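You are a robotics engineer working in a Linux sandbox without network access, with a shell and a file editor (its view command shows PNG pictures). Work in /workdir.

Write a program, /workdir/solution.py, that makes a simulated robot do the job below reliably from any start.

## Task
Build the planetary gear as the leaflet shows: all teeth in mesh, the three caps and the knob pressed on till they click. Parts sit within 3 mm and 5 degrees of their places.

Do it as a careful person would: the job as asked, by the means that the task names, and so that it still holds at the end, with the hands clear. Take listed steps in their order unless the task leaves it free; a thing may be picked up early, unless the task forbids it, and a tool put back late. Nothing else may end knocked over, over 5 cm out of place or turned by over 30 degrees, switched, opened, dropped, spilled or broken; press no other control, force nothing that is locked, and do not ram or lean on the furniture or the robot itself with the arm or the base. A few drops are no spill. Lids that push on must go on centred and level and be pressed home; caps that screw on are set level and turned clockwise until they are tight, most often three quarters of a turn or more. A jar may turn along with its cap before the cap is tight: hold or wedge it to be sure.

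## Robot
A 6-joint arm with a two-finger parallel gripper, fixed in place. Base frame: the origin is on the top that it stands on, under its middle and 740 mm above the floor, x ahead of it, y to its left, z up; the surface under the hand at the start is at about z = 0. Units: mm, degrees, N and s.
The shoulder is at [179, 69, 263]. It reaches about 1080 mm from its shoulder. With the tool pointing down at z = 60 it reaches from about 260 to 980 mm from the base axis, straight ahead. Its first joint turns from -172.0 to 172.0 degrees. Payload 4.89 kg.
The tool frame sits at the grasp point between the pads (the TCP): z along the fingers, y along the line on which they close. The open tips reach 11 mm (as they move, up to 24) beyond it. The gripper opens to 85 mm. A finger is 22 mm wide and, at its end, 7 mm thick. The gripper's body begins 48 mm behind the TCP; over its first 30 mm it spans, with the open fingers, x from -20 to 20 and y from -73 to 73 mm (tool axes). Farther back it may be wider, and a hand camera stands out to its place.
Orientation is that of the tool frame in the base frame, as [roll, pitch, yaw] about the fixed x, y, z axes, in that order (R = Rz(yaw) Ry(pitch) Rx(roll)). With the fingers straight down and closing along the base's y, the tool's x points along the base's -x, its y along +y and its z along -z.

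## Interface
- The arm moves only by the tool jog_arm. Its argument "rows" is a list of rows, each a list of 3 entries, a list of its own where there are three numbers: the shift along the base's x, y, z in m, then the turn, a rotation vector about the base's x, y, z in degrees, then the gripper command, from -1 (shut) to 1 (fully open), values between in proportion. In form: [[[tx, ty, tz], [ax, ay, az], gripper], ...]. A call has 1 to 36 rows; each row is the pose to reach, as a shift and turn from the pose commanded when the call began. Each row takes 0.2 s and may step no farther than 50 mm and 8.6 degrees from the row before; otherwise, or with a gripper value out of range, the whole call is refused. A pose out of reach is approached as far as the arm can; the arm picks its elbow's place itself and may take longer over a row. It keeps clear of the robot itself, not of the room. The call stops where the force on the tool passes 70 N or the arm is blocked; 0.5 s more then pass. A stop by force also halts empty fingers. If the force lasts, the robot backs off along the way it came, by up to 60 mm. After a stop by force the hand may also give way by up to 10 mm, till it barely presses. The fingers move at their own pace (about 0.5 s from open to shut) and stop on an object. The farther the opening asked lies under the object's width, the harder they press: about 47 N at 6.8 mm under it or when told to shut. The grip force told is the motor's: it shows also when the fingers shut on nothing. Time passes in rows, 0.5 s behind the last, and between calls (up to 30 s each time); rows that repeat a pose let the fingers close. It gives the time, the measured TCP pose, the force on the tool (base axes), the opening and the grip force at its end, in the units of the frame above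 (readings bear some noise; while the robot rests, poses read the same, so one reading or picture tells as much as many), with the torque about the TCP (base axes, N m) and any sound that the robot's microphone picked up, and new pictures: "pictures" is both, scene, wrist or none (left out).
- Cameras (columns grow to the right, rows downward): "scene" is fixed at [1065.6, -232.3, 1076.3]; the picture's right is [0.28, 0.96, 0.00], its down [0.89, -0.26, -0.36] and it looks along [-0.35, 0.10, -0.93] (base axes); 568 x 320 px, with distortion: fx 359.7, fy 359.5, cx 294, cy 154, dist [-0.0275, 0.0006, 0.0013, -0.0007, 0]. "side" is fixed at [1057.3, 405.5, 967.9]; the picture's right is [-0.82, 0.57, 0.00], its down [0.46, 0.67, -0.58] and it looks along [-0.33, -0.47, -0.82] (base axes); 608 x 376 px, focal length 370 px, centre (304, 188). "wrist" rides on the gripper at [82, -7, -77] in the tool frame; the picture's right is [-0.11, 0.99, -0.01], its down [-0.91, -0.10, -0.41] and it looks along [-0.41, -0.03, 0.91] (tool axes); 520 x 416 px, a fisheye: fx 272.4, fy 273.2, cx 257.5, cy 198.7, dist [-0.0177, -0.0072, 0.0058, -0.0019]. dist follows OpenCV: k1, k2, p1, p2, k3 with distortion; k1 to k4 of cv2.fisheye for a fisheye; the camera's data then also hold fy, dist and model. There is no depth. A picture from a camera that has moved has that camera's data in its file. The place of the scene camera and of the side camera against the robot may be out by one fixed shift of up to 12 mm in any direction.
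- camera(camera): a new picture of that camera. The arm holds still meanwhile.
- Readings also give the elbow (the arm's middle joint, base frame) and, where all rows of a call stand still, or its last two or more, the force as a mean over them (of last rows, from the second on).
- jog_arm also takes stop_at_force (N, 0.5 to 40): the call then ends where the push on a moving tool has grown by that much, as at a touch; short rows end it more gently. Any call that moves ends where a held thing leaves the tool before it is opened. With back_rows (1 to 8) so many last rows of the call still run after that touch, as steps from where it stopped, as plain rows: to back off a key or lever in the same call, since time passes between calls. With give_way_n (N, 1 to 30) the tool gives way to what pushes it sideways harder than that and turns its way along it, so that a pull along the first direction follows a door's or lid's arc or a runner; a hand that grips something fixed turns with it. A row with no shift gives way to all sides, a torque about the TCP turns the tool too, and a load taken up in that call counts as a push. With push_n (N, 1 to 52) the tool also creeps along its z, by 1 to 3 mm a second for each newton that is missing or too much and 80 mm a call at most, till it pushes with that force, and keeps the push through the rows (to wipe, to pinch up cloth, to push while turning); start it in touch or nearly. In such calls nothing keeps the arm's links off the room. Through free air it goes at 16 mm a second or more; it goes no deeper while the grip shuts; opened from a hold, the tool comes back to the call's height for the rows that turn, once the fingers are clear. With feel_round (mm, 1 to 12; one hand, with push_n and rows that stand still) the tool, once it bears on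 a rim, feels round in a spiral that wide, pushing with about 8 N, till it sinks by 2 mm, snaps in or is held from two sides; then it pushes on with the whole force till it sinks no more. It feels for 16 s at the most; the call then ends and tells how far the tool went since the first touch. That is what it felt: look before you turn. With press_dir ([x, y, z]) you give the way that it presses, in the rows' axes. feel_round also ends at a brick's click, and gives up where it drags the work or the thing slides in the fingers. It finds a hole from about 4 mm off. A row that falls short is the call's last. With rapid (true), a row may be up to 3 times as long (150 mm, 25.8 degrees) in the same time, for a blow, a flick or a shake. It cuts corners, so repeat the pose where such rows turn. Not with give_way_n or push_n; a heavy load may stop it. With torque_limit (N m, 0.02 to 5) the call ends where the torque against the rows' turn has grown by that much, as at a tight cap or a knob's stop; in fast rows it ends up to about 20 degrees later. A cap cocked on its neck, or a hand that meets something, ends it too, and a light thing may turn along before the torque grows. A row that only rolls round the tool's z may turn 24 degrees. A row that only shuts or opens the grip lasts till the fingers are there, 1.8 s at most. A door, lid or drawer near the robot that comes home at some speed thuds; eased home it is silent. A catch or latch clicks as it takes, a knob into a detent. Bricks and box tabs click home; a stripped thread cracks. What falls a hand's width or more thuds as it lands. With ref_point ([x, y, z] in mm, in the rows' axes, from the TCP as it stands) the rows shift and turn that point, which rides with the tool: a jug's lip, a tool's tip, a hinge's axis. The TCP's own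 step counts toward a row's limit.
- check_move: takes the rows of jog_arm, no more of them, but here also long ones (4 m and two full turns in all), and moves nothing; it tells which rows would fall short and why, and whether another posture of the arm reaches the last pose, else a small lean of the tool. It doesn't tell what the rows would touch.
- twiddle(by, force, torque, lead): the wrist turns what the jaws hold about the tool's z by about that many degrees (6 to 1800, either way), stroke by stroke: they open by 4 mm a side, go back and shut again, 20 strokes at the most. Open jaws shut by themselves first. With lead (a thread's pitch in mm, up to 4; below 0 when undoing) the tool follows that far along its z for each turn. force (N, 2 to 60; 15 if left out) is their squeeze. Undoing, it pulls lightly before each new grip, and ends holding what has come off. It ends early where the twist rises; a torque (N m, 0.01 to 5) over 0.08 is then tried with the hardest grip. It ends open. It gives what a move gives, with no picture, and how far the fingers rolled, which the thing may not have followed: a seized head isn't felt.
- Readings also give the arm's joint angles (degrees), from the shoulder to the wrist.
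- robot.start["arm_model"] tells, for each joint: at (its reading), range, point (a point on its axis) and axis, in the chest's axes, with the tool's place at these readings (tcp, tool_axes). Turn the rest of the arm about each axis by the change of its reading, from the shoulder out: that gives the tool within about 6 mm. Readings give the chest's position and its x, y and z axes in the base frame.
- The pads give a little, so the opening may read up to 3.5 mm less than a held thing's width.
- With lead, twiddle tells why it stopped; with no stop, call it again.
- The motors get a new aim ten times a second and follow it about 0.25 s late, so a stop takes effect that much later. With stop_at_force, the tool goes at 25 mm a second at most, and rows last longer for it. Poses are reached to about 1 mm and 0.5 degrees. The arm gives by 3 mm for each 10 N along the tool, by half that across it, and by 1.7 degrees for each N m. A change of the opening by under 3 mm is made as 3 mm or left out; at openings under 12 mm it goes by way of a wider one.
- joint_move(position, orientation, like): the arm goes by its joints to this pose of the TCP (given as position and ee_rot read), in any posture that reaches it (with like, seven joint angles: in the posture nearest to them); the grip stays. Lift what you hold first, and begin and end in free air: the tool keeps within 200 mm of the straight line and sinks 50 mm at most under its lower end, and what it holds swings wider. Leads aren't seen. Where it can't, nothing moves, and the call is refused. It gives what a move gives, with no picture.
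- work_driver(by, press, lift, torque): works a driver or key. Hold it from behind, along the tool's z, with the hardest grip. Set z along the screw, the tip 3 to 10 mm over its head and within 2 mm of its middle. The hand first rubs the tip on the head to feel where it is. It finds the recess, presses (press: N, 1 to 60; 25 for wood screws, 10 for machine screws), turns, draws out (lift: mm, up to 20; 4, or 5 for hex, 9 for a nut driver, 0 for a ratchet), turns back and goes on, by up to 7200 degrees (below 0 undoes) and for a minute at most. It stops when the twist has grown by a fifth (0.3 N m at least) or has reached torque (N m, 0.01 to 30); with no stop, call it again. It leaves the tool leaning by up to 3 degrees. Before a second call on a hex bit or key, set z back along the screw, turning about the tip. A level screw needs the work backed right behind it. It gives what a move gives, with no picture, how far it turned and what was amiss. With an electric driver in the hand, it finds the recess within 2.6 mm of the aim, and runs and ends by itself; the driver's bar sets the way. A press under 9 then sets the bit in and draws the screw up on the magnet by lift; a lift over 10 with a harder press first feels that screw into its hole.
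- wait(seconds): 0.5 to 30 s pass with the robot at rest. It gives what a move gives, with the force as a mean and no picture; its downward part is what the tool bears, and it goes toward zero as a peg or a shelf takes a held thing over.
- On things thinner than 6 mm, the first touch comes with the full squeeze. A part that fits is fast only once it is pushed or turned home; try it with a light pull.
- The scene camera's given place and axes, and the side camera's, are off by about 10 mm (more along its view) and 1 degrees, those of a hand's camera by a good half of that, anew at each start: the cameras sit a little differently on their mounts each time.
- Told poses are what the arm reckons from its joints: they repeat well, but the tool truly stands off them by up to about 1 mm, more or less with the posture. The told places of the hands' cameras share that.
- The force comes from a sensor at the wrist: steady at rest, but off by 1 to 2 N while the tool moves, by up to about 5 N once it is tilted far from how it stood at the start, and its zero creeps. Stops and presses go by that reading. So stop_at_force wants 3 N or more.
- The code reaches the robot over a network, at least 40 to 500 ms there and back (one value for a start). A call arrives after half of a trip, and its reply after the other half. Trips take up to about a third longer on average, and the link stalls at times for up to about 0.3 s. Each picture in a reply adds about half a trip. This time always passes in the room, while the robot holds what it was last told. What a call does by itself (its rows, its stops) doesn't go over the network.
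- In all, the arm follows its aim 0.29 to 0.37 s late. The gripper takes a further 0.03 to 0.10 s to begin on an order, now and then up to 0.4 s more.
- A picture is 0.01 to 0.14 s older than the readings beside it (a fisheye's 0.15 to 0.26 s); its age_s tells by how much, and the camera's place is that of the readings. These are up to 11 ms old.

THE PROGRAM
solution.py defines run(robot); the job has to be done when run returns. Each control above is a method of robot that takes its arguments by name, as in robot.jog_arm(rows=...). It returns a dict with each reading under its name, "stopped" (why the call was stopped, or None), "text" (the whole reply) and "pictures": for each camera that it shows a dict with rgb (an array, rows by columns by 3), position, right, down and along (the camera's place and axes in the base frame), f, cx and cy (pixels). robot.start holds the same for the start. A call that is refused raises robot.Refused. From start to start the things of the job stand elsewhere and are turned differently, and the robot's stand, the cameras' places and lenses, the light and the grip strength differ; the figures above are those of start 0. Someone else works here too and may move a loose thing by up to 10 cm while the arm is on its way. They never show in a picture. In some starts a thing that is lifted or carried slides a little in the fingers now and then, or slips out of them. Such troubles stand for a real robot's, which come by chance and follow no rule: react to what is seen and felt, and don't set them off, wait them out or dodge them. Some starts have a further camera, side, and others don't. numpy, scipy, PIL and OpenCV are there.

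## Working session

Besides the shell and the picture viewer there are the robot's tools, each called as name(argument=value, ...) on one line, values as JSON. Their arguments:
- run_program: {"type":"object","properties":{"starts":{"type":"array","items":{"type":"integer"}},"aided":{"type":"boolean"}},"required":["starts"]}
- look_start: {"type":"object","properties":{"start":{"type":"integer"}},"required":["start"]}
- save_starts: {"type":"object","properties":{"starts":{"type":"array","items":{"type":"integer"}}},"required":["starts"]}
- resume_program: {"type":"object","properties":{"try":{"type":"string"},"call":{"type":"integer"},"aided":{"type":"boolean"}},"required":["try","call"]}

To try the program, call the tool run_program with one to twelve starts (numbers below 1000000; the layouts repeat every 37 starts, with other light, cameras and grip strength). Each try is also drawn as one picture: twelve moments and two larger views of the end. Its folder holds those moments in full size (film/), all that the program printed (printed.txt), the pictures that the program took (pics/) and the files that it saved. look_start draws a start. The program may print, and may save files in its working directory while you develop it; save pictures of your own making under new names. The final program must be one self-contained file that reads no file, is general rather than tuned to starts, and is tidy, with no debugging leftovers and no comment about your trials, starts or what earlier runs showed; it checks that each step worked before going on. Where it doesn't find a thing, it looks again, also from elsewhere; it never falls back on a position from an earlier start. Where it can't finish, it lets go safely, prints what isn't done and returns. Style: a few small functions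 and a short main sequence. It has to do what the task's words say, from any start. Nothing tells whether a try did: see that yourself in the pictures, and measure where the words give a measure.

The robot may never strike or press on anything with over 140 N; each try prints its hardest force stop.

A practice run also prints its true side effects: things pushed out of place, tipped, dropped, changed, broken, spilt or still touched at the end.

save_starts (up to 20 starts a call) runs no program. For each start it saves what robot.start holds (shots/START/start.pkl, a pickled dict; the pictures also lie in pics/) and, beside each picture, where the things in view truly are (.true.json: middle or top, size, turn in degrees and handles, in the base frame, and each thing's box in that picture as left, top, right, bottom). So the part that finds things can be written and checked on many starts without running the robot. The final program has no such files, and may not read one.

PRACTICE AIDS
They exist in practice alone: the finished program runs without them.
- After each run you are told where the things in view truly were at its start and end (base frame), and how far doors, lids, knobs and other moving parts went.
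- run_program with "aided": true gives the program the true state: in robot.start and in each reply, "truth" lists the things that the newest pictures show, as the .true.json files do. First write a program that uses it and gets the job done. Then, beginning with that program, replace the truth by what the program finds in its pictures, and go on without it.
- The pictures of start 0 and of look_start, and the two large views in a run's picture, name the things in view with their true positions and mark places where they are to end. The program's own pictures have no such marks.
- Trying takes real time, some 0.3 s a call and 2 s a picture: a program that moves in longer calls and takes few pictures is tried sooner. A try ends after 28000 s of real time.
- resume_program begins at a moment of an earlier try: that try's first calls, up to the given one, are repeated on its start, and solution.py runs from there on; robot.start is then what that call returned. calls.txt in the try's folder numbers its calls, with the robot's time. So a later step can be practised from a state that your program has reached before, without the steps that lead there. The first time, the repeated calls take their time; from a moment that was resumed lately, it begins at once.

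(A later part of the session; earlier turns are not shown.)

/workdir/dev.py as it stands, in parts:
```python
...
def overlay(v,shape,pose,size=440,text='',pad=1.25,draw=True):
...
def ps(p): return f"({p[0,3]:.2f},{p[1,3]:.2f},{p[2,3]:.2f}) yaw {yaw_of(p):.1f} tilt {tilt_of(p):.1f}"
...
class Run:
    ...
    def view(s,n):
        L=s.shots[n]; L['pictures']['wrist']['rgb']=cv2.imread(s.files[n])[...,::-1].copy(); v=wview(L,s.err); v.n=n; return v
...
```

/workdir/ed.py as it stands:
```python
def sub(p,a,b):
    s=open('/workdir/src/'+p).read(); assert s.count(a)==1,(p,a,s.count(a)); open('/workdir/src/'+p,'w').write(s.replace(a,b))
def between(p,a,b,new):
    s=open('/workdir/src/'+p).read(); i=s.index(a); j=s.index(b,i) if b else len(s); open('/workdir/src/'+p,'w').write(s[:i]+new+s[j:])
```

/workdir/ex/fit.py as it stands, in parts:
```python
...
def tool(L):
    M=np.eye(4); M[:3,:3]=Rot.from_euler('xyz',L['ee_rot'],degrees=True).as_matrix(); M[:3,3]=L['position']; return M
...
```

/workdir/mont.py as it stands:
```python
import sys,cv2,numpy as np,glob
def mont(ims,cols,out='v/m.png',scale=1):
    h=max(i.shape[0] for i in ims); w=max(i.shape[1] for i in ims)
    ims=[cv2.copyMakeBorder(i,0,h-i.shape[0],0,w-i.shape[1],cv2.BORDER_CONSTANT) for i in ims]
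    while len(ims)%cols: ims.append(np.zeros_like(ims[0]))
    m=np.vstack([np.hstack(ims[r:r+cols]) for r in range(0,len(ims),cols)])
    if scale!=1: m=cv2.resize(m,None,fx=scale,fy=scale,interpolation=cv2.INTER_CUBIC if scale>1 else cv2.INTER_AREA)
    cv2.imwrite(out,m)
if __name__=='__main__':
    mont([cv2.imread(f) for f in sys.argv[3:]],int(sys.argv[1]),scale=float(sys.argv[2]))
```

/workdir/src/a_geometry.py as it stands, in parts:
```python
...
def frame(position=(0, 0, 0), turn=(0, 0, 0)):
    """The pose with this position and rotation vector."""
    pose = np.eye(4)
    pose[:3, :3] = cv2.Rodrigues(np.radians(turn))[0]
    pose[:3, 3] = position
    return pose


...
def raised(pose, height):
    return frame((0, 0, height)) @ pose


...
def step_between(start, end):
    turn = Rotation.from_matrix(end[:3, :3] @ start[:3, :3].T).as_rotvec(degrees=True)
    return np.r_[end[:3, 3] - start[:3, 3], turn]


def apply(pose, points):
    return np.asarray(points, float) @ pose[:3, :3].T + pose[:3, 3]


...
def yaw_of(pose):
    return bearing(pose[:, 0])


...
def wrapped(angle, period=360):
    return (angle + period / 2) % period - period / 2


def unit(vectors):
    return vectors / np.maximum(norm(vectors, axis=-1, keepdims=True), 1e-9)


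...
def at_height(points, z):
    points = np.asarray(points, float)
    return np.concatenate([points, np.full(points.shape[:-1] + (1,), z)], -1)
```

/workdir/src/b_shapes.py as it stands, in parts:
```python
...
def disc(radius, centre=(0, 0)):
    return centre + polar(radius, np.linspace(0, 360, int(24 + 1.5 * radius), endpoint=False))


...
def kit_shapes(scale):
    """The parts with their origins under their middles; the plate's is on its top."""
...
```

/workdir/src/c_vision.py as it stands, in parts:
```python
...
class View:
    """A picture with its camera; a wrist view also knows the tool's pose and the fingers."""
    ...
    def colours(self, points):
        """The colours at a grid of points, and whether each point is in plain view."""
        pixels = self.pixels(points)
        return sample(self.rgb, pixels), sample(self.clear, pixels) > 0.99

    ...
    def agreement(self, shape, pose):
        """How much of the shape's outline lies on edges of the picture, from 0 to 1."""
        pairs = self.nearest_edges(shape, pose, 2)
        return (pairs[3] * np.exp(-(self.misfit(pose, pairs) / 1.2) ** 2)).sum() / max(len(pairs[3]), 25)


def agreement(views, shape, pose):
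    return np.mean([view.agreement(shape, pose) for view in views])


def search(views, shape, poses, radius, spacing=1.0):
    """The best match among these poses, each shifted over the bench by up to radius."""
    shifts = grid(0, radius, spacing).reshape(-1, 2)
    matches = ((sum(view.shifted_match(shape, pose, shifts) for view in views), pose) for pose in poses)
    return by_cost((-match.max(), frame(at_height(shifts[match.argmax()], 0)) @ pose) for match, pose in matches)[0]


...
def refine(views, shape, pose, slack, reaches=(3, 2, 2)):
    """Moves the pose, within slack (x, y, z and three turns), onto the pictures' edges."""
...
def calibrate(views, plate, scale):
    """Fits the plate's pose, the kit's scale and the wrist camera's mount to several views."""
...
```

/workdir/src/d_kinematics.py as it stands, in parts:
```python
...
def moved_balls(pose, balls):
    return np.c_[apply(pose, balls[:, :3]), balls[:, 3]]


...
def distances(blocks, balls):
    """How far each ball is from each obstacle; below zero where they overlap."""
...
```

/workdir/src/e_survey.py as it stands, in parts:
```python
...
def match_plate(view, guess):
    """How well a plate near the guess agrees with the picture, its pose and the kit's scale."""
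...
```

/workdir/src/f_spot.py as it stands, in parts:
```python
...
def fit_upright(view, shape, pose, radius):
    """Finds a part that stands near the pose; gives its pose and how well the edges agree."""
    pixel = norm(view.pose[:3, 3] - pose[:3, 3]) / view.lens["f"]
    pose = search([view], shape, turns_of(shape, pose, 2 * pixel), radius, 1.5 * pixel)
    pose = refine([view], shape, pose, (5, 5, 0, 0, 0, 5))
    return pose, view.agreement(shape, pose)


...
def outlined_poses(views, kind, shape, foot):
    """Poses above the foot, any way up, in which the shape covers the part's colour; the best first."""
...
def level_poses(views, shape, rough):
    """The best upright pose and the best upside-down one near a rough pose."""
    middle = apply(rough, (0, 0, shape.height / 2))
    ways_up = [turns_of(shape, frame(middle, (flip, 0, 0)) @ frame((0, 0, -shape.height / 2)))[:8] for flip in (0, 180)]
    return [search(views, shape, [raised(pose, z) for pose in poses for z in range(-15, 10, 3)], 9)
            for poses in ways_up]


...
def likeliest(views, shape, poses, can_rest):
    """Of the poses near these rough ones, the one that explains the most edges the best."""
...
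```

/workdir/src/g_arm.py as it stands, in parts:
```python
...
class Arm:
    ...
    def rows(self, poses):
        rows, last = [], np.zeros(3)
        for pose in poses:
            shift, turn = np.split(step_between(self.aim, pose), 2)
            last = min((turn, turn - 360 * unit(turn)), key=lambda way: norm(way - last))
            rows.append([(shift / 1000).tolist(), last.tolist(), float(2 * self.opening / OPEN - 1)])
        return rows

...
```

```bash
cd /workdir && cat > t193.py <<'EOF'
from dev import *
G=Run('040_start193')
g=G.view(3); mount=inv(g.tool)@g.told
def load(d):
    out=[]
    for f in sorted(glob.glob(f'runs/{d}/pics/*wrist.png'),key=lambda f:int(f.split('/')[-1].split('_')[0])):
        out.append(f)
    return out
F=load('039_start193')
def V(i,err=np.eye(4),gap=85):
    p=json.load(open(F[i][:-3]+'json')); p['rgb']=cv2.imread(F[i])[...,::-1].copy()
    v=View(p); v=View(p,v.told@inv(mount),gap,err); v.n=i; return v
if __name__=='__main__':
    print([f.split('/')[-1][:4] for f in F[:60]])
    for i in range(1,12): print(i,ps(V(i).tool))
    for i in range(0,10): print(i,ps(G.view(i).tool))
    print(g.lens['f'],V(1).lens['f'])
    m,pl,sc=match_plate(V(2),np.array([720,230.])); print(m,ps(pl),sc)
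    views=[V(i) for i in (2,4,5,6,7,8)]
    for _ in range(2):
        pl,sc,err=calibrate(views,pl,sc); print(ps(pl),sc,step_between(frame(),err),[round(v.agreement(kit_shapes(sc)['plate'],pl),2) for v in views])
    pickle.dump((pl,sc,err),open('t193.pkl','wb'))
EOF
OMP_NUM_THREADS=1 python3 t193.py; grep -n "part\|seated\|any" runs/040_start193/log.txt | cut -c1-200 | tail -24
```

```text
['000_', '004_', '008_', '012_', '017_', '020_', '024_', '029_', '033_', '037_', '041_', '044_', '049_', '055_', '060_', '073_', '091_', '095_', '098_', '101_', '105_', '109_', '113_', '118_', '122_', '136_', '139_', '142_', '148_', '151_', '161_', '164_', '168_', '173_', '176_', '179_', '183_', '186_', '189_', '193_', '198_', '201_', '209_', '212_', '215_', '220_', '223_', '227_', '232_', '235_', '246_', '249_', '252_', '257_', '261_', '274_', '277_', '280_', '286_', '291_']
1 (494.03,-63.32,359.81) yaw 180.0 tilt 179.9
2 (711.47,225.00,360.34) yaw -150.0 tilt 179.8
3 (507.27,214.24,394.59) yaw -15.2 tilt 179.6
4 (758.17,239.76,159.50) yaw -149.7 tilt 179.8
5 (801.67,264.75,143.99) yaw -150.3 tilt 159.9
6 (756.95,202.74,158.37) yaw -60.0 tilt 160.0
7 (680.01,195.25,144.19) yaw 29.9 tilt 160.0
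8 (746.52,234.07,161.07) yaw 30.0 tilt 170.2
9 (750.42,513.54,287.13) yaw 74.9 tilt 170.0
10 (737.44,-99.18,290.01) yaw 30.2 tilt 179.9
11 (636.35,-30.27,115.60) yaw 30.2 tilt 179.9
0 (493.90,-62.90,359.80) yaw 180.0 tilt 180.0
1 (710.60,225.20,360.00) yaw -150.0 tilt 180.0
2 (507.50,214.10,395.30) yaw -15.2 tilt 179.7
3 (757.70,240.20,159.90) yaw -150.1 tilt 179.6
4 (801.60,265.70,144.00) yaw -149.7 tilt 159.8
5 (757.10,201.90,158.10) yaw -60.1 tilt 160.0
6 (680.40,195.60,144.00) yaw 30.1 tilt 159.8
7 (746.10,233.40,161.30) yaw 30.2 tilt 169.9
8 (752.60,513.50,288.40) yaw 74.7 tilt 170.0
9 (734.70,-98.70,290.70) yaw 30.1 tilt 180.0
247.9 247.9
0.6184743290272309 (740.82,230.37,10.10) yaw 87.7 tilt 0.0 1.04
(745.08,224.97,2.61) yaw 88.0 tilt 0.0 1.058762292944527 [ 3.93 -5.7   0.53  0.17 -0.42 -0.35] [np.float64(0.62), np.float64(0.67), np.float64(0.65), np.float64(0.63), np.float64(0.67), np.float64(0.7)]
(745.08,224.97,2.60) yaw 88.0 tilt 0.0 1.0588391207100993 [ 3.93 -5.71  0.52  0.16 -0.42 -0.35] [np.float64(0.62), np.float64(0.67), np.float64(0.65), np.float64(0.63), np.float64(0.67), np.float64(0.7)]
23:  seated 14 [-0.11  1.05  0.  ] 0.32 TRUE-EST [-0.06  1.05  0.45] yaw -14.0 tilt 0
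28:  part planet 15 16 (732.82,416.61,-9.36) yaw 21.5 tilt 0.0 0.41 0.04 TRUE-EST [33.18 48.39  0.86] yaw -87.0 tilt 0
32:  seated 18 [0.68 0.14 0.  ] 0.07 TRUE-EST [127.81 186.54 -11.54] yaw 154.0 tilt 0
37:  any way 22 (830.53,412.74,-8.56) yaw -86.5 tilt 0.3 0.35 TRUE-EST [-0.56  0.32  0.06] yaw 154.0 tilt 0
39:  part planet 19 23 (830.51,412.88,-8.42) yaw -86.5 tilt 0.3 0.34 0.34 TRUE-EST [-0.54  0.18 -0.08] yaw 154.0 tilt 0
48:  seated 26 [0.3  0.09 0.  ] 0.36 TRUE-EST [-0.19 -0.46  0.46] yaw 155.0 tilt 0
52:  any way 30 (766.35,464.58,-8.65) yaw 152.4 tilt 0.4 0.34 TRUE-EST [-0.29  0.34  0.15] yaw -87.0 tilt 0
54:  part planet 27 31 (766.49,464.63,-8.48) yaw 152.4 tilt 0.4 0.34 0.32 TRUE-EST [-0.43  0.29 -0.02] yaw -87.0 tilt 0
63:  seated 34 [0.14 0.6  0.  ] 0.34 TRUE-EST [-0.18  0.93  0.46] yaw 156.0 tilt 0
67:  any way 38 (668.00,503.92,-8.75) yaw -5.4 tilt 0.5 0.34 TRUE-EST [-0.11  0.1   0.25] yaw -173.0 tilt 0
69:  part planet 35 39 (667.97,504.08,-8.63) yaw -5.4 tilt 0.5 0.34 0.33 TRUE-EST [-0.07 -0.06  0.13] yaw -173.0 tilt 0
78:  seated 42 [-0.05 -0.03  0.  ] 0.36 TRUE-EST [-0.8  -0.31  0.45] yaw 85.0 tilt 0
83:  part sun 43 44 (847.05,56.29,-8.57) yaw 18.9 tilt 0.0 0.28 0.3 TRUE-EST [-0.05  0.71  0.07] yaw 18.0 tilt 0
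94:  seated 47 [ 0.15 -0.23 -0.  ] 0.3 TRUE-EST [-0.06  0.06  0.45] yaw 26.0 tilt 0
99:  part carrier 48 49 (898.06,189.96,-9.17) yaw 26.1 tilt 0.0 0.7 0.58 TRUE-EST [0.46 0.42 0.17] yaw -64.0 tilt 0
107:  seated 52 [ 0.42 -0.3  -0.  ] 0.53 TRUE-EST [0.36 0.11 0.36] yaw -32.0 tilt 0
113:  part cap 53 54 (824.79,-10.19,-8.87) yaw 0.9 tilt 0.0 0.64 0.54 TRUE-EST [0.21 0.19 0.37] yaw -107.0 tilt 0
119:  seated 57 [ 1.17  0.04 -0.  ] 0.44 TRUE-EST [0.81 0.55 1.27] yaw -155.0 tilt 0
132:  part cap 58 59 (963.02,56.94,-8.64) yaw 0.4 tilt 0.0 0.66 0.49 TRUE-EST [-0.02  0.06  0.14] yaw 124.0 tilt 0
141:  seated 62 [ 0.15 -0.41  0.  ] 0.42 TRUE-EST [-0.18  0.93  0.27] yaw -177.0 tilt 0
148:  part cap 63 64 (906.56,-25.79,-8.26) yaw -3.5 tilt 0.0 0.63 0.48 TRUE-EST [ 0.44 -0.21 -0.24] yaw 103.0 tilt 0
157:  seated 67 [ 0.44  0.48 -0.  ] 0.44 TRUE-EST [ 0.2  -0.31  1.27] yaw -120.0 tilt 0
170:  part knob 68 69 (822.11,639.80,-9.04) yaw -4.2 tilt 0.0 0.49 0.34 TRUE-EST [-0.11  0.2   0.54] yaw -104.0 tilt 0
176:  seated 72 [ 0.45 -0.55 -0.  ] 0.39 TRUE-EST [-0.05  0.06  1.03] yaw -147.0 tilt 0
```

```bash
cd /workdir && P=runs/039_start193/pics; python3 mont.py 4 0.75 $P/044_wrist.png $P/049_wrist.png $P/055_wrist.png $P/060_wrist.png $P/073_wrist.png $P/091_wrist.png $P/095_wrist.png $P/098_wrist.png $P/118_wrist.png $P/122_wrist.png $P/136_wrist.png $P/139_wrist.png; cp v/m.png v/m1.png; ls $P | grep wrist.png | sort -n | sed -n 54,80p | tr '\n' ' '; python3 mont.py 4 0.75 $(ls $P | grep wrist.png | sort -n | sed -n 56,71p | sed "s#^#$P/#")
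```

```text
257_wrist.png 261_wrist.png 274_wrist.png 277_wrist.png 280_wrist.png 286_wrist.png 291_wrist.png 294_wrist.png 297_wrist.png 300_wrist.png 304_wrist.png 307_wrist.png 310_wrist.png 314_wrist.png 317_wrist.png 321_wrist.png 324_wrist.png 327_wrist.png 330_wrist.png 335_wrist.png 338_wrist.png 341_wrist.png 344_wrist.png 347_wrist.png 351_wrist.png 354_wrist.png 357_wrist.png 
```

View /workdir/v/m1.png

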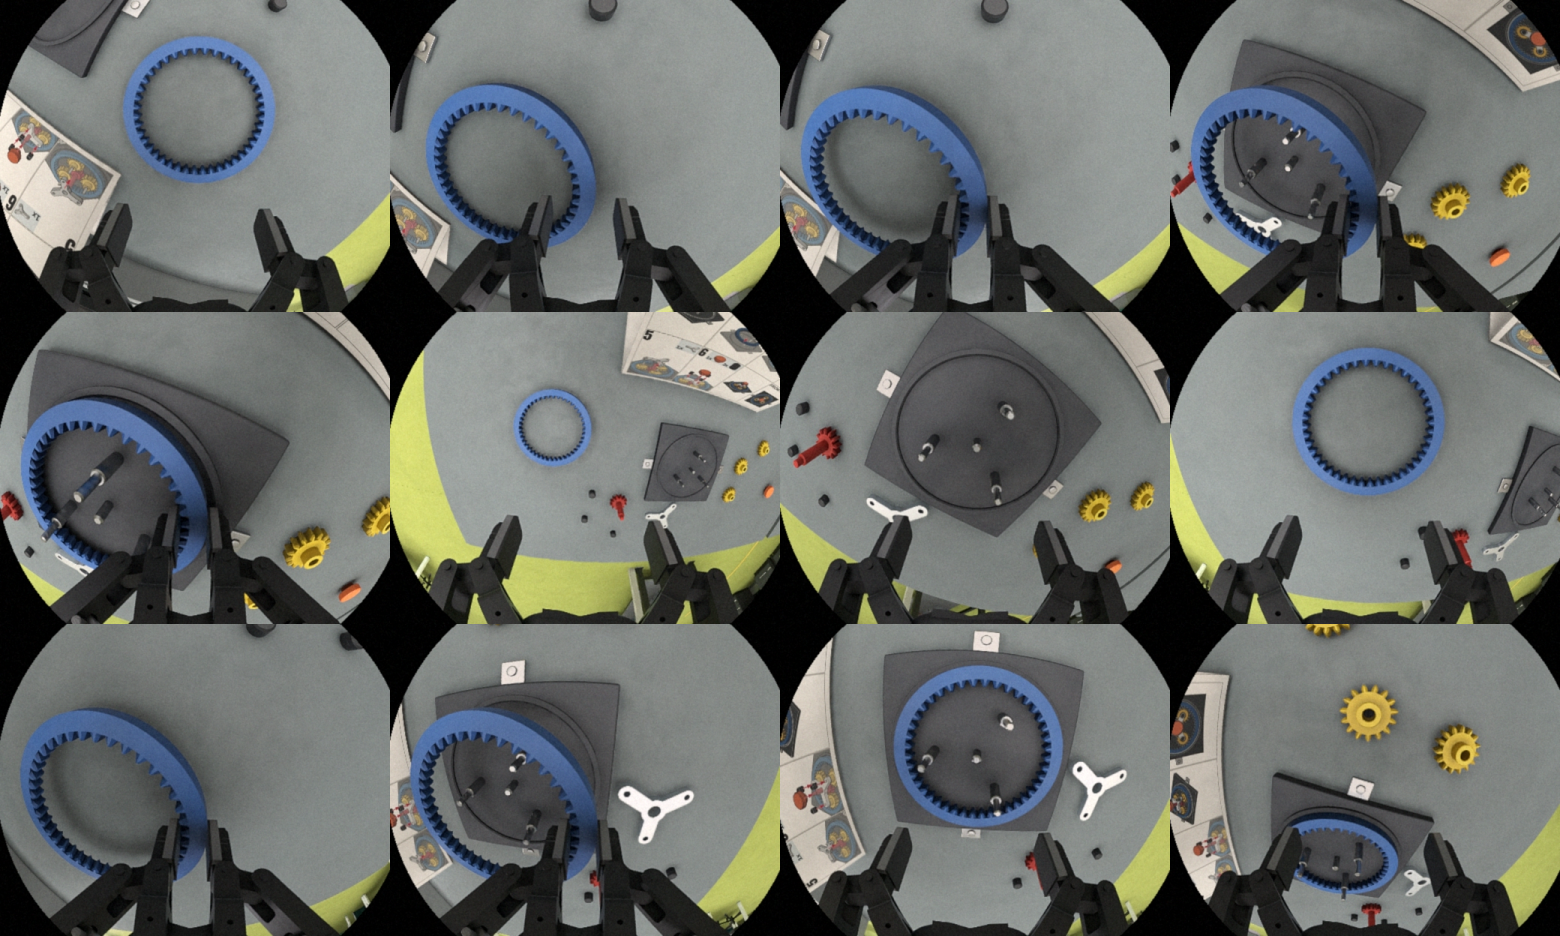

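View /workdir/v/m.png

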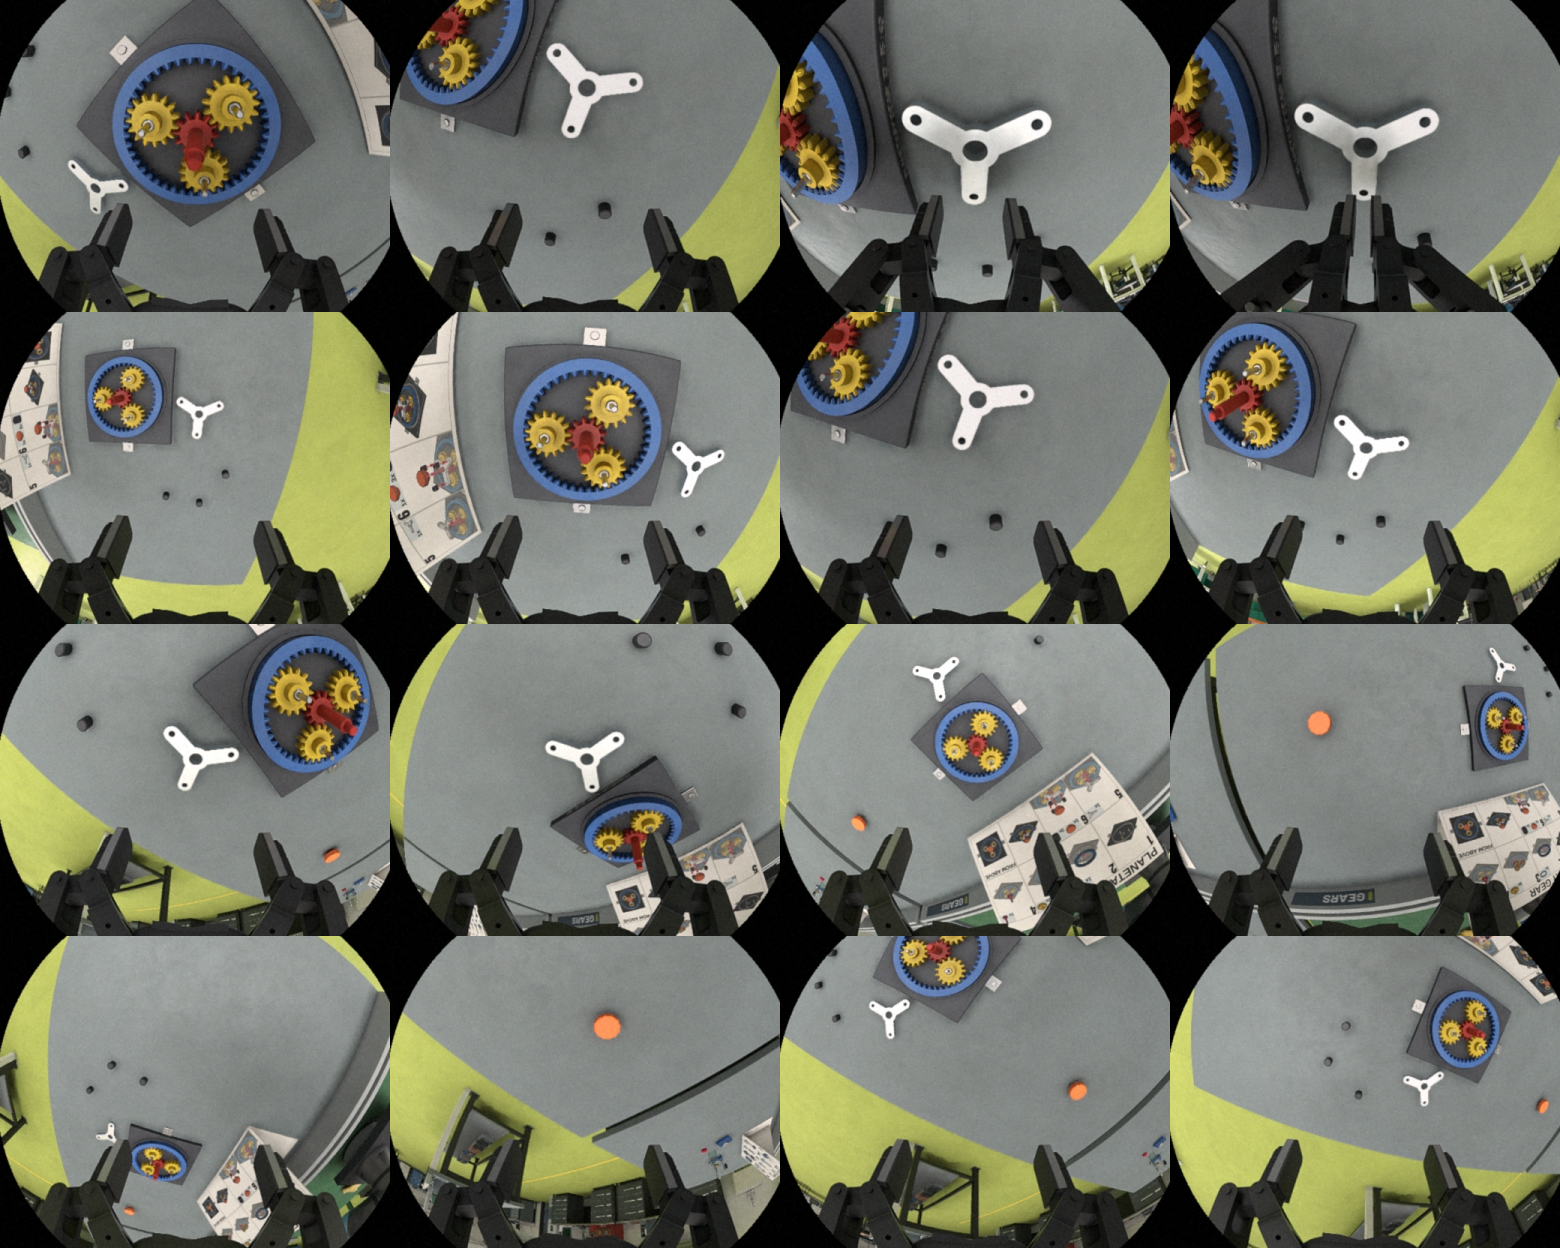

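```bash
cd /workdir && cat src/b_shapes.py && cat > t193b.py <<'EOF'
from t193 import *
pl,sc,err=pickle.load(open('t193.pkl','rb'))
idx={int(f.split('/')[-1].split('_')[0]):i for i,f in enumerate(F)}
views=[V(idx[n],err) for n in (297,300,304,307)]
shape=kit_shapes(sc)['carrier']; level=pl[2,3]-11.5*sc
pose,m=fit_upright(views[0],shape,frame((898,190,level)),14); print(ps(pose),m,[round(v.agreement(shape,pose),2) for v in views])
point=apply(pose,(0,0,12))
fixtures=list(G.fixtures.values())
def can_rest(pose,show=False):
    rims=shape.some_rims
    outer, inner = (distances(fixtures, moved_balls(pose, at_height(points, 0))).min() for points in (rims, rims + 4.5 * unit(rims.mean(0) - rims)))
    if show: return outer,inner
    return outer < 5 and inner > -2
poses=outlined_poses(views,'carrier',shape,at_height(point[:2],level))
for p in poses[:12]: print('o',ps(p),can_rest(p))
poses=sorted(poses,key=can_rest,reverse=True)[:10]
L=level_poses(views,shape,poses[0])
for p in L: print('l',ps(p),can_rest(p),agreement(views,shape,p))
p=likeliest(views,shape,poses+L,can_rest); print(ps(p),agreement(views,shape,p),can_rest(p,True))
EOF
OMP_NUM_THREADS=1 python3 t193b.py
```

```text
# ---------------------------------------------------------------- the kit's shapes

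AXLE_RADIUS = 40.5
AXLE_ANGLES = (0, 120, 240)
TEETH = {"ring": 42, "planet": 15, "sun": 12}


def disc(radius, centre=(0, 0)):
    return centre + polar(radius, np.linspace(0, 360, int(24 + 1.5 * radius), endpoint=False))


def star(count, flank):
    """An outline of equal teeth or arms; flank lists (radius, half width) from root to tip."""
    flank = np.array(flank, float)
    one = at_height(np.vstack([flank * (1, -1), flank[::-1]]), 0)
    return np.vstack([apply(spin(360 * k / count), one)[:, :2] for k in range(count)])


def along_outline(outline, spacing):
    """Points spread along a closed outline, and its direction at each."""
    sides = np.roll(outline, -1, 0) - outline
    ends = np.cumsum(norm(sides, axis=1))
    marks = np.arange(spacing / 2, ends[-1], spacing)
    side = np.searchsorted(ends, marks)
    ways = unit(sides[side])
    return outline[side] + sides[side] - ways * (ends[side] - marks)[:, None], ways


class Shape:
    """A stack of upright prisms (outline, bottom, top) with holes that go right through.

    Its bulk is also given as lumps: boxes (turn, low corner, high corner) grown sideways by a radius.
    """
    CELL = 0.25

    def __init__(self, scale, period, prisms, holes=(), spacing=1.0, lumps=None, dark=False):
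        self.period, self.spacing, self.dark = period, spacing, dark
        lumps = lumps or [(0, (0, 0, a), (0, 0, b), norm(o, axis=1).max()) for o, a, b in prisms]
        self.lumps = [(spin(turn), *(np.multiply(size, scale) for size in sizes)) for turn, *sizes in lumps]
        self.prisms = [(o * scale, a * scale, b * scale) for o, a, b in [*prisms, *holes]]
        self.radius = max(norm(o, axis=1).max() for o, _, _ in self.prisms)
        self.height = max(top for _, _, top in self.prisms)
        size = 2 * int(self.radius / self.CELL) + 9
        self.low, self.high = np.full((size, size), 1e3), np.full((size, size), -1e3)
        rims = []
        for k, (outline, bottom, top) in enumerate(self.prisms):
            inside = cv2.fillPoly(np.zeros((size, size), np.uint8), [self.cells(outline)], 1) > 0
            self.low[inside] = np.minimum(self.low[inside], bottom)
            self.high[inside] = np.maximum(self.high[inside], top) if k < len(prisms) else -1e3
            points, ways = along_outline(outline, spacing)
            rims += [np.c_[at_height(points, z), at_height(ways, 0)]
                     for z in ((bottom, top) if top - bottom > 4 else (top,))]
        self.high = cv2.erode(self.high, np.ones((3, 3)))
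        self.rims = np.vstack(rims)
        self.some_rims = self.rims[::len(self.rims) // 80, :3]

    def cells(self, points):
        size = len(self.low)
        return np.clip(np.round(points[..., :2] / self.CELL) + size // 2, 0, size - 1).astype(np.int32)

    def edges(self, eye):
        """Points on the edges that show from an eye in the shape's frame, and their directions."""
        edges = [self.rims]
        for outline, bottom, top in self.prisms:
            sides, sight = np.roll(outline, -1, 0) - outline, eye[:2] - outline
            facing = sides[:, 0] * sight[:, 1] > sides[:, 1] * sight[:, 0]
            corners = outline[(facing != np.roll(facing, 1)) & (norm(sight, axis=1) > 0.3 * abs(eye[2]))]
            edges += [np.c_[corners, np.tile((z, 0, 0, 1), (len(corners), 1))]
                      for z in np.arange(bottom + 2, top - 1.5, 1.5 * self.spacing)]
        points, ways = np.hsplit(np.vstack(edges), 2)
        rays = points[:, None] + unit(eye - points)[:, None] * np.geomspace(0.8, 90, 36)[:, None]
        column, row = np.moveaxis(self.cells(rays), -1, 0)
        hidden = ((rays[..., 2] > self.low[row, column]) & (rays[..., 2] < self.high[row, column])).any(1)
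        return points[~hidden], ways[~hidden]


def kit_shapes(scale):
    """The parts with their origins under their middles; the plate's is on its top."""
    axles = [polar(AXLE_RADIUS, angle) for angle in AXLE_ANGLES]
    arm = [(7.6, 12.9), (10, 11.2), (12, 9)] + [(AXLE_RADIUS, 0) + polar(9, a) for a in range(90, 0, -20)]
    return {
        "plate": Shape(scale, 90, [(polar(95 * 2 ** 0.5, np.arange(45, 360, 90)), -10.3, -1)], spacing=3, dark=True),
        "axles": Shape(scale, 120, [(disc(5, c), 0, 27) for c in axles] + [(disc(3, c), 28, 47.5) for c in axles]),
        "ring": Shape(scale, 360 / 42, [(disc(78), 0, 14)], [(star(42, [(66.7, 2.9), (60.3, 0.9)]), 0, 12.5)],
                      spacing=1.7, lumps=[(turn, (69, -18, 0), (69, 18, 14), 9) for turn in range(0, 360, 30)]),
        "planet": Shape(scale, 24, [(star(15, [(18.6, 2.2), (22, 2.0), (25.1, 0.7)]), 0, 11.5),
                                    (disc(18.75), 11.5, 14), (disc(10), 14, 26)], [(disc(5.4), 0, 26)]),
        "sun": Shape(scale, 30, [(star(12, [(14.1, 2.0), (17.5, 2.0), (20.6, 0.7)]), 0, 11.5),
                                 (disc(14.25), 11.5, 14), (disc(7), 14, 57), (disc(4.5), 58, 67.3)]),
        "carrier": Shape(scale, 120, [(star(3, arm), 0, 10)],
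                         [(disc(7.5), 0, 10)] + [(disc(3.5, c), 0, 10) for c in axles],
                         spacing=1.3, lumps=[(turn, (0, 0, 0), (AXLE_RADIUS, 0, 10), 9) for turn in AXLE_ANGLES]),
        "cap": Shape(scale, 0, [(disc(8), 0, 15)], spacing=0.6),
        "knob": Shape(scale, 0, [(disc(4.8), 0, 0), (disc(12), 0, 10), (disc(22.6), 10, 23)]),
    }


(897.60,189.71,-9.57) yaw 26.0 tilt 0.0 0.7300453991063968 [np.float64(0.73), np.float64(0.54), np.float64(0.55), np.float64(0.61)]
o (897.58,189.36,10.44) yaw -94.4 tilt 178.7 True
o (897.29,189.65,-5.84) yaw 25.7 tilt 1.7 True
o (896.32,189.26,6.72) yaw 144.6 tilt 169.4 False
o (898.36,188.77,-6.63) yaw -94.9 tilt 10.9 False
o (896.91,190.23,-1.53) yaw 146.4 tilt 17.9 True
o (896.10,188.04,-2.03) yaw 144.7 tilt 17.9 False
o (897.69,187.48,-0.40) yaw 25.2 tilt 18.5 False
o (902.05,187.96,14.25) yaw 28.1 tilt 164.1 True
o (894.09,188.03,-0.80) yaw -93.7 tilt 159.8 False
o (895.95,191.71,1.52) yaw -99.2 tilt 31.3 False
o (894.60,187.10,-2.22) yaw 153.1 tilt 151.2 False
o (902.26,187.67,15.19) yaw -94.8 tilt 144.8 False
l (896.70,189.38,-9.14) yaw 8.5 tilt 0.0 False 0.12977561775294272
l (897.70,189.38,1.45) yaw -1.4 tilt 180.0 True 0.12750545466801513
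(897.68,189.59,0.80) yaw 26.0 tilt 179.8 0.6191761933062823 (np.float64(-6.961560935498751), np.float64(-6.478685062917128))
```

```bash
cd /workdir && cat > tlug.py <<'EOF'
from dev import *
import os
seen={}
for d in sorted(glob.glob('runs/0[234]*_start*/rec.pkl'),reverse=True):
    name=d.split('/')[1]; lay=int(name.split('start')[1])%37
    if lay in seen: continue
    try: R=Run(name)
    except Exception as e: continue
    v=R.view(3); s=R.scale
    def li(x,y):
        c,sh=v.colours(apply(R.plate,at_height(disc(3,(x*s,y*s)),-7*s))[None]); return int(c.mean()) if sh.all() else -1
    v=R.view(1)
    seen[lay]=1
    print(name,lay,round(yaw_of(R.plate)),round(wrapped(yaw_of(R.plate)-yaw_of(R.leaflet))),'x',li(110,5),li(-110,5),'y',li(5,110),li(5,-110))
EOF
OMP_NUM_THREADS=1 python3 tlug.py; for f in $(ls bak/*.tgz | awk 'NR%12==0'); do echo $f $(tar xzOf $f src/h_bench.py 2>/dev/null | grep -n "117" | head -2); done
```

```text
040_start193 8 178 1 x 128 204 y 219 206
037_start43 6 5 -2 x 119 128 y 237 218
037_start167 19 -176 4 x 159 162 y 254 254
037_start114 3 -93 0 x 140 141 y 251 249
036_start157 9 176 0 x 195 193 y 254 254
033_start135 24 -90 -1 x 200 180 y 254 -1
032_start55 18 -179 -1 x 170 166 y 227 226
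032_start140 29 -176 5 x 172 165 y 246 249
029_start89 15 -178 3 x 155 153 y 189 193
029_start71 34 178 1 x 153 166 y 253 245
029_start38 1 176 3 x 154 156 y 244 240
028_start50 13 173 3 x 139 144 y 248 241
025_start76 2 -97 0 x 172 179 y 250 254
025_start72 35 176 1 x 198 186 y 254 254
025_start62 25 -180 -1 x 145 141 y 252 245
025_start44 7 -134 3 x 137 133 y 232 230
024_start5 5 -85 0 x 172 160 y 213 212
024_start4 4 -178 1 x 180 125 y 221 213
024_start31 31 41 1 x 144 136 y 241 224
024_start27 27 -94 1 x 161 146 y 238 228
024_start21 21 -178 5 x 154 150 y 220 217
024_start11 11 -85 2 x 173 166 y 253 254
024_start10 10 174 0 x 157 144 y 216 214
022_start30 30 -88 -4 x 180 171 y 237 233
022_start28 28 175 0 x 156 162 y 219 216
022_start26 26 -93 -4 x 167 155 y 236 237
022_start23 23 -89 1 x 165 154 y 253 250
021_start22 22 131 -2 x 128 133 y 203 203
021_start17 17 2 -6 x 174 101 y 248 251
020_start16 16 -179 4 x 178 192 y 248 248
bak/src_04221902.tgz 66: body, lugs = np.multiply([(95, 95, 0), (117, 11.5, -5.5)], self.scale)
bak/src_05024135.tgz 90: body, lugs = np.multiply([(95, 95, 0), (117, 11.5, -5.5)], self.scale)
```

```bash
cd /workdir && python3 - <<'EOF'
from ed import *
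sub('h_bench.py','(117, 11.5, -5.5)','(11.5, 117, -5.5)')
EOF
grep -n "117" src/h_bench.py; cat > t193c.py <<'EOF'
from t193 import *
pl,sc,err=pickle.load(open('t193.pkl','rb'))
idx={int(f.split('/')[-1].split('_')[0]):i for i,f in enumerate(F)}
S=kit_shapes(sc); shape=S['ring']
held=[r for r in G.rec if r[0]=='held' and r[1]=='ring'][-1][4]
ims=[]
for n in (55,60,73,118,122):
    v=V(idx[n],err,19.2); pose=v.tool@held
    pose = search([v], shape, [raised(pose, -slide) for slide in (0, 3, 6, 9)], 4, 0.5)
    pose = refine([v], shape, pose, (3, 3, 3, 3, 3, 3), (6, 4, 3, 2, 2))
    print(n,'tool',ps(v.tool),'ring',ps(pose),round(v.agreement(shape,pose),2),step_between(held,inv(v.tool)@pose),'plate seen',step_between(pl, refine([v], S["plate"], pl, (2, 2, 2, 0, 0, 0)))[:3])
    if n in (60,73): ims.append(overlay(v,shape,pose,700,str(n),1.15))
cv2.imwrite('v/m.png',np.hstack(ims)); print(ps(pl))
EOF
OMP_NUM_THREADS=1 python3 t193c.py; grep -h "ring does not\|ring has shifted" runs/0[234]*/printed.txt | sort | uniq -c;  grep -l "ring does not" runs/0[234]*/printed.txt; grep -h "Going on" runs/03[4-9]*/printed.txt | sort | uniq -c | sort -rn
```

```text
90:        body, lugs = np.multiply([(95, 95, 0), (11.5, 117, -5.5)], self.scale)
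55 tool (709.88,-72.52,45.71) yaw 32.0 tilt 179.6 ring (670.98,-10.47,15.74) yaw 1.1 tilt 0.4 0.41 [ 0.09  0.21  0.1  -0.06 -0.08 -0.24] plate seen [0.72 1.54 0.19]
60 tool (719.34,294.58,91.07) yaw -159.4 tilt 179.4 ring (745.04,225.80,61.50) yaw 169.4 tilt 0.1 0.4 [ 0.1   0.21  0.15 -0.13 -0.09 -0.1 ] plate seen [ 0.17 -0.74  0.38]
73 tool (722.87,290.39,31.93) yaw -161.0 tilt 177.3 ring (746.82,220.07,7.14) yaw 167.7 tilt 2.1 0.38 [-0.16  0.31 -1.94 -0.42 -1.81  0.15] plate seen [ 0.35 -0.68  1.  ]
118 tool (736.77,-128.25,46.46) yaw 68.3 tilt 179.9 ring (669.19,-100.17,17.07) yaw 37.3 tilt 0.4 0.39 [ 1.37  0.34 -0.34 -0.18  0.21 -0.24] plate seen [0. 0. 0.]
122 tool (818.98,222.78,90.46) yaw 88.6 tilt 179.4 ring (745.80,225.98,61.47) yaw 57.4 tilt 0.3 0.37 [ 1.43  0.39 -0.44 -0.16  0.27 -0.02] plate seen [-1.07  0.23  0.2 ]
(745.08,224.97,2.60) yaw 88.0 tilt 0.0
      2 Going on with the ring: the ring does not go down on its seat.
runs/021_start22/printed.txt
runs/039_start193/printed.txt
     15 Going on with the carrier: no carrier is in sight.
      9 Going on with the planet: the planet seems to have moved.
      7 Going on with the ring: the part slipped out of the fingers.
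      6 Going on with the planet: the part slipped out of the fingers.
      4 Going on with the cap: no cap is in sight.
      3 Going on with the ring: the ring seems to have moved.
      2 Going on with the carrier: the part slipped out of the fingers.
      2 Going on with the carrier: the carrier does not go down on its seat.
      2 Going on with the cap: the cap was hemmed in.
      1 Going on with the sun: the sun does not go down on its seat.
      1 Going on with the ring: the ring does not go down on its seat.
      1 Going on with the knob: the knob seems to have moved.
      1 Going on with the carrier: the carrier seems to have moved.
      1 Going on with the cap: the part slipped out of the fingers.
      1 Going on with the cap: the cap has to be stood upright first.
```

View /workdir/v/m.png

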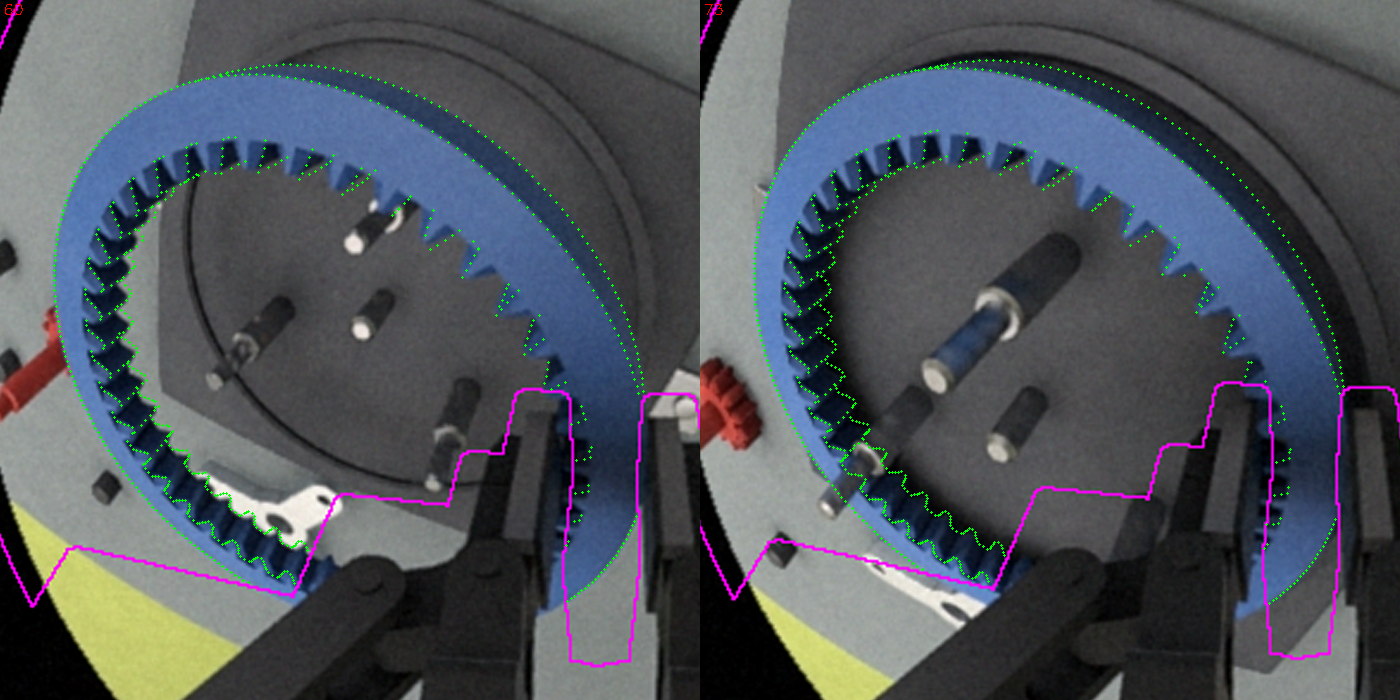

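```bash
cd /workdir && cat > tseen.py <<'EOF'
import re,glob,numpy as np
np.set_printoptions(suppress=True,precision=2,linewidth=170)
def vec(s): return np.array(s.split(),float)
D={}
for f in sorted(glob.glob('runs/0[234]*/log.txt')):
    kind=None; te=None; rows=[]; perr=[]
    for l in open(f):
        m=re.match(r"STEP Step\(kind='(\w+)'",l)
        if m: kind=m[1]; te=None
        m=re.match(r"  hold .*TRUE-EST \[(.*?)\]",l)
        if m: te=vec(m[1])
        m=re.match(r"  plate seen \[(.*?)\]",l)
        if m: rows.append([kind,te,vec(m[1]),0]); te=None
        if l.startswith('  felt') and rows: rows[-1][3]+=1
        m=re.match(r"  seated \d+ \[(.*?)\] (\S+) TRUE-EST \[(.*?)\]",l)
        if m and kind in('planet','sun','cap','knob') and np.abs(vec(m[3])[:2]).max()<2.5: perr.append(vec(m[3]))
    if len(perr)>3:
        for k,te,s,n in rows: D.setdefault(k,[]).append(np.r_[(te-np.mean(perr,0))[:2] if te is not None else (0,0),s[:2],n])
for k,A in D.items():
    A=np.array(A); A=A[np.abs(A[:,:2]).max(1)<4]
    e=np.linalg.norm(A[:,:2],axis=1); s=np.linalg.norm(A[:,2:4],axis=1)
    print(k,len(A),'felt',(A[:,4]>0).sum(),'seen',np.percentile(s,[50,90,100]),'err',np.percentile(e,[50,90,100]),[ (g,np.percentile(np.linalg.norm(A[:,:2]+g*A[:,2:4],axis=1),[50,90,100])) for g in (0.5,1)], 'seen when felt',s[A[:,4]>0].mean() if A[:,4].any() else '')
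EOF
python3 tseen.py; grep -l "does not go down" runs/03[4-9]*/printed.txt
```

```text
ring 86 felt 20 seen [0.55 1.1  1.68] err [0.96 1.64 2.39] [(0.5, array([0.76, 1.24, 1.89])), (1, array([0.56, 0.93, 2.24]))] seen when felt 0.8813512252084582
planet 251 felt 67 seen [0.38 0.98 1.92] err [0.68 1.24 2.25] [(0.5, array([0.57, 1.05, 2.25])), (1, array([0.54, 0.97, 2.25]))] seen when felt 0.7405108736260843
sun 84 felt 19 seen [0.32 0.57 0.94] err [0.94 1.4  2.15] [(0.5, array([0.81, 1.3 , 1.96])), (1, array([0.7 , 1.24, 1.78]))] seen when felt 0.3652575457024114
carrier 82 felt 13 seen [0.3  0.58 1.3 ] err [0.55 1.03 3.08] [(0.5, array([0.46, 0.96, 2.85])), (1, array([0.44, 0.97, 2.61]))] seen when felt 0.45170059661596135
cap 225 felt 112 seen [0.38 0.87 1.56] err [0. 0. 0.] [(0.5, array([0.19, 0.44, 0.78])), (1, array([0.38, 0.87, 1.56]))] seen when felt 0.453983037018087
knob 71 felt 2 seen [0.4  0.75 1.47] err [0. 0. 0.] [(0.5, array([0.2 , 0.38, 0.74])), (1, array([0.4 , 0.75, 1.47]))] seen when felt 0.41054536882645537
runs/034_start157/printed.txt
runs/035_start167/printed.txt
runs/039_start193/printed.txt
```

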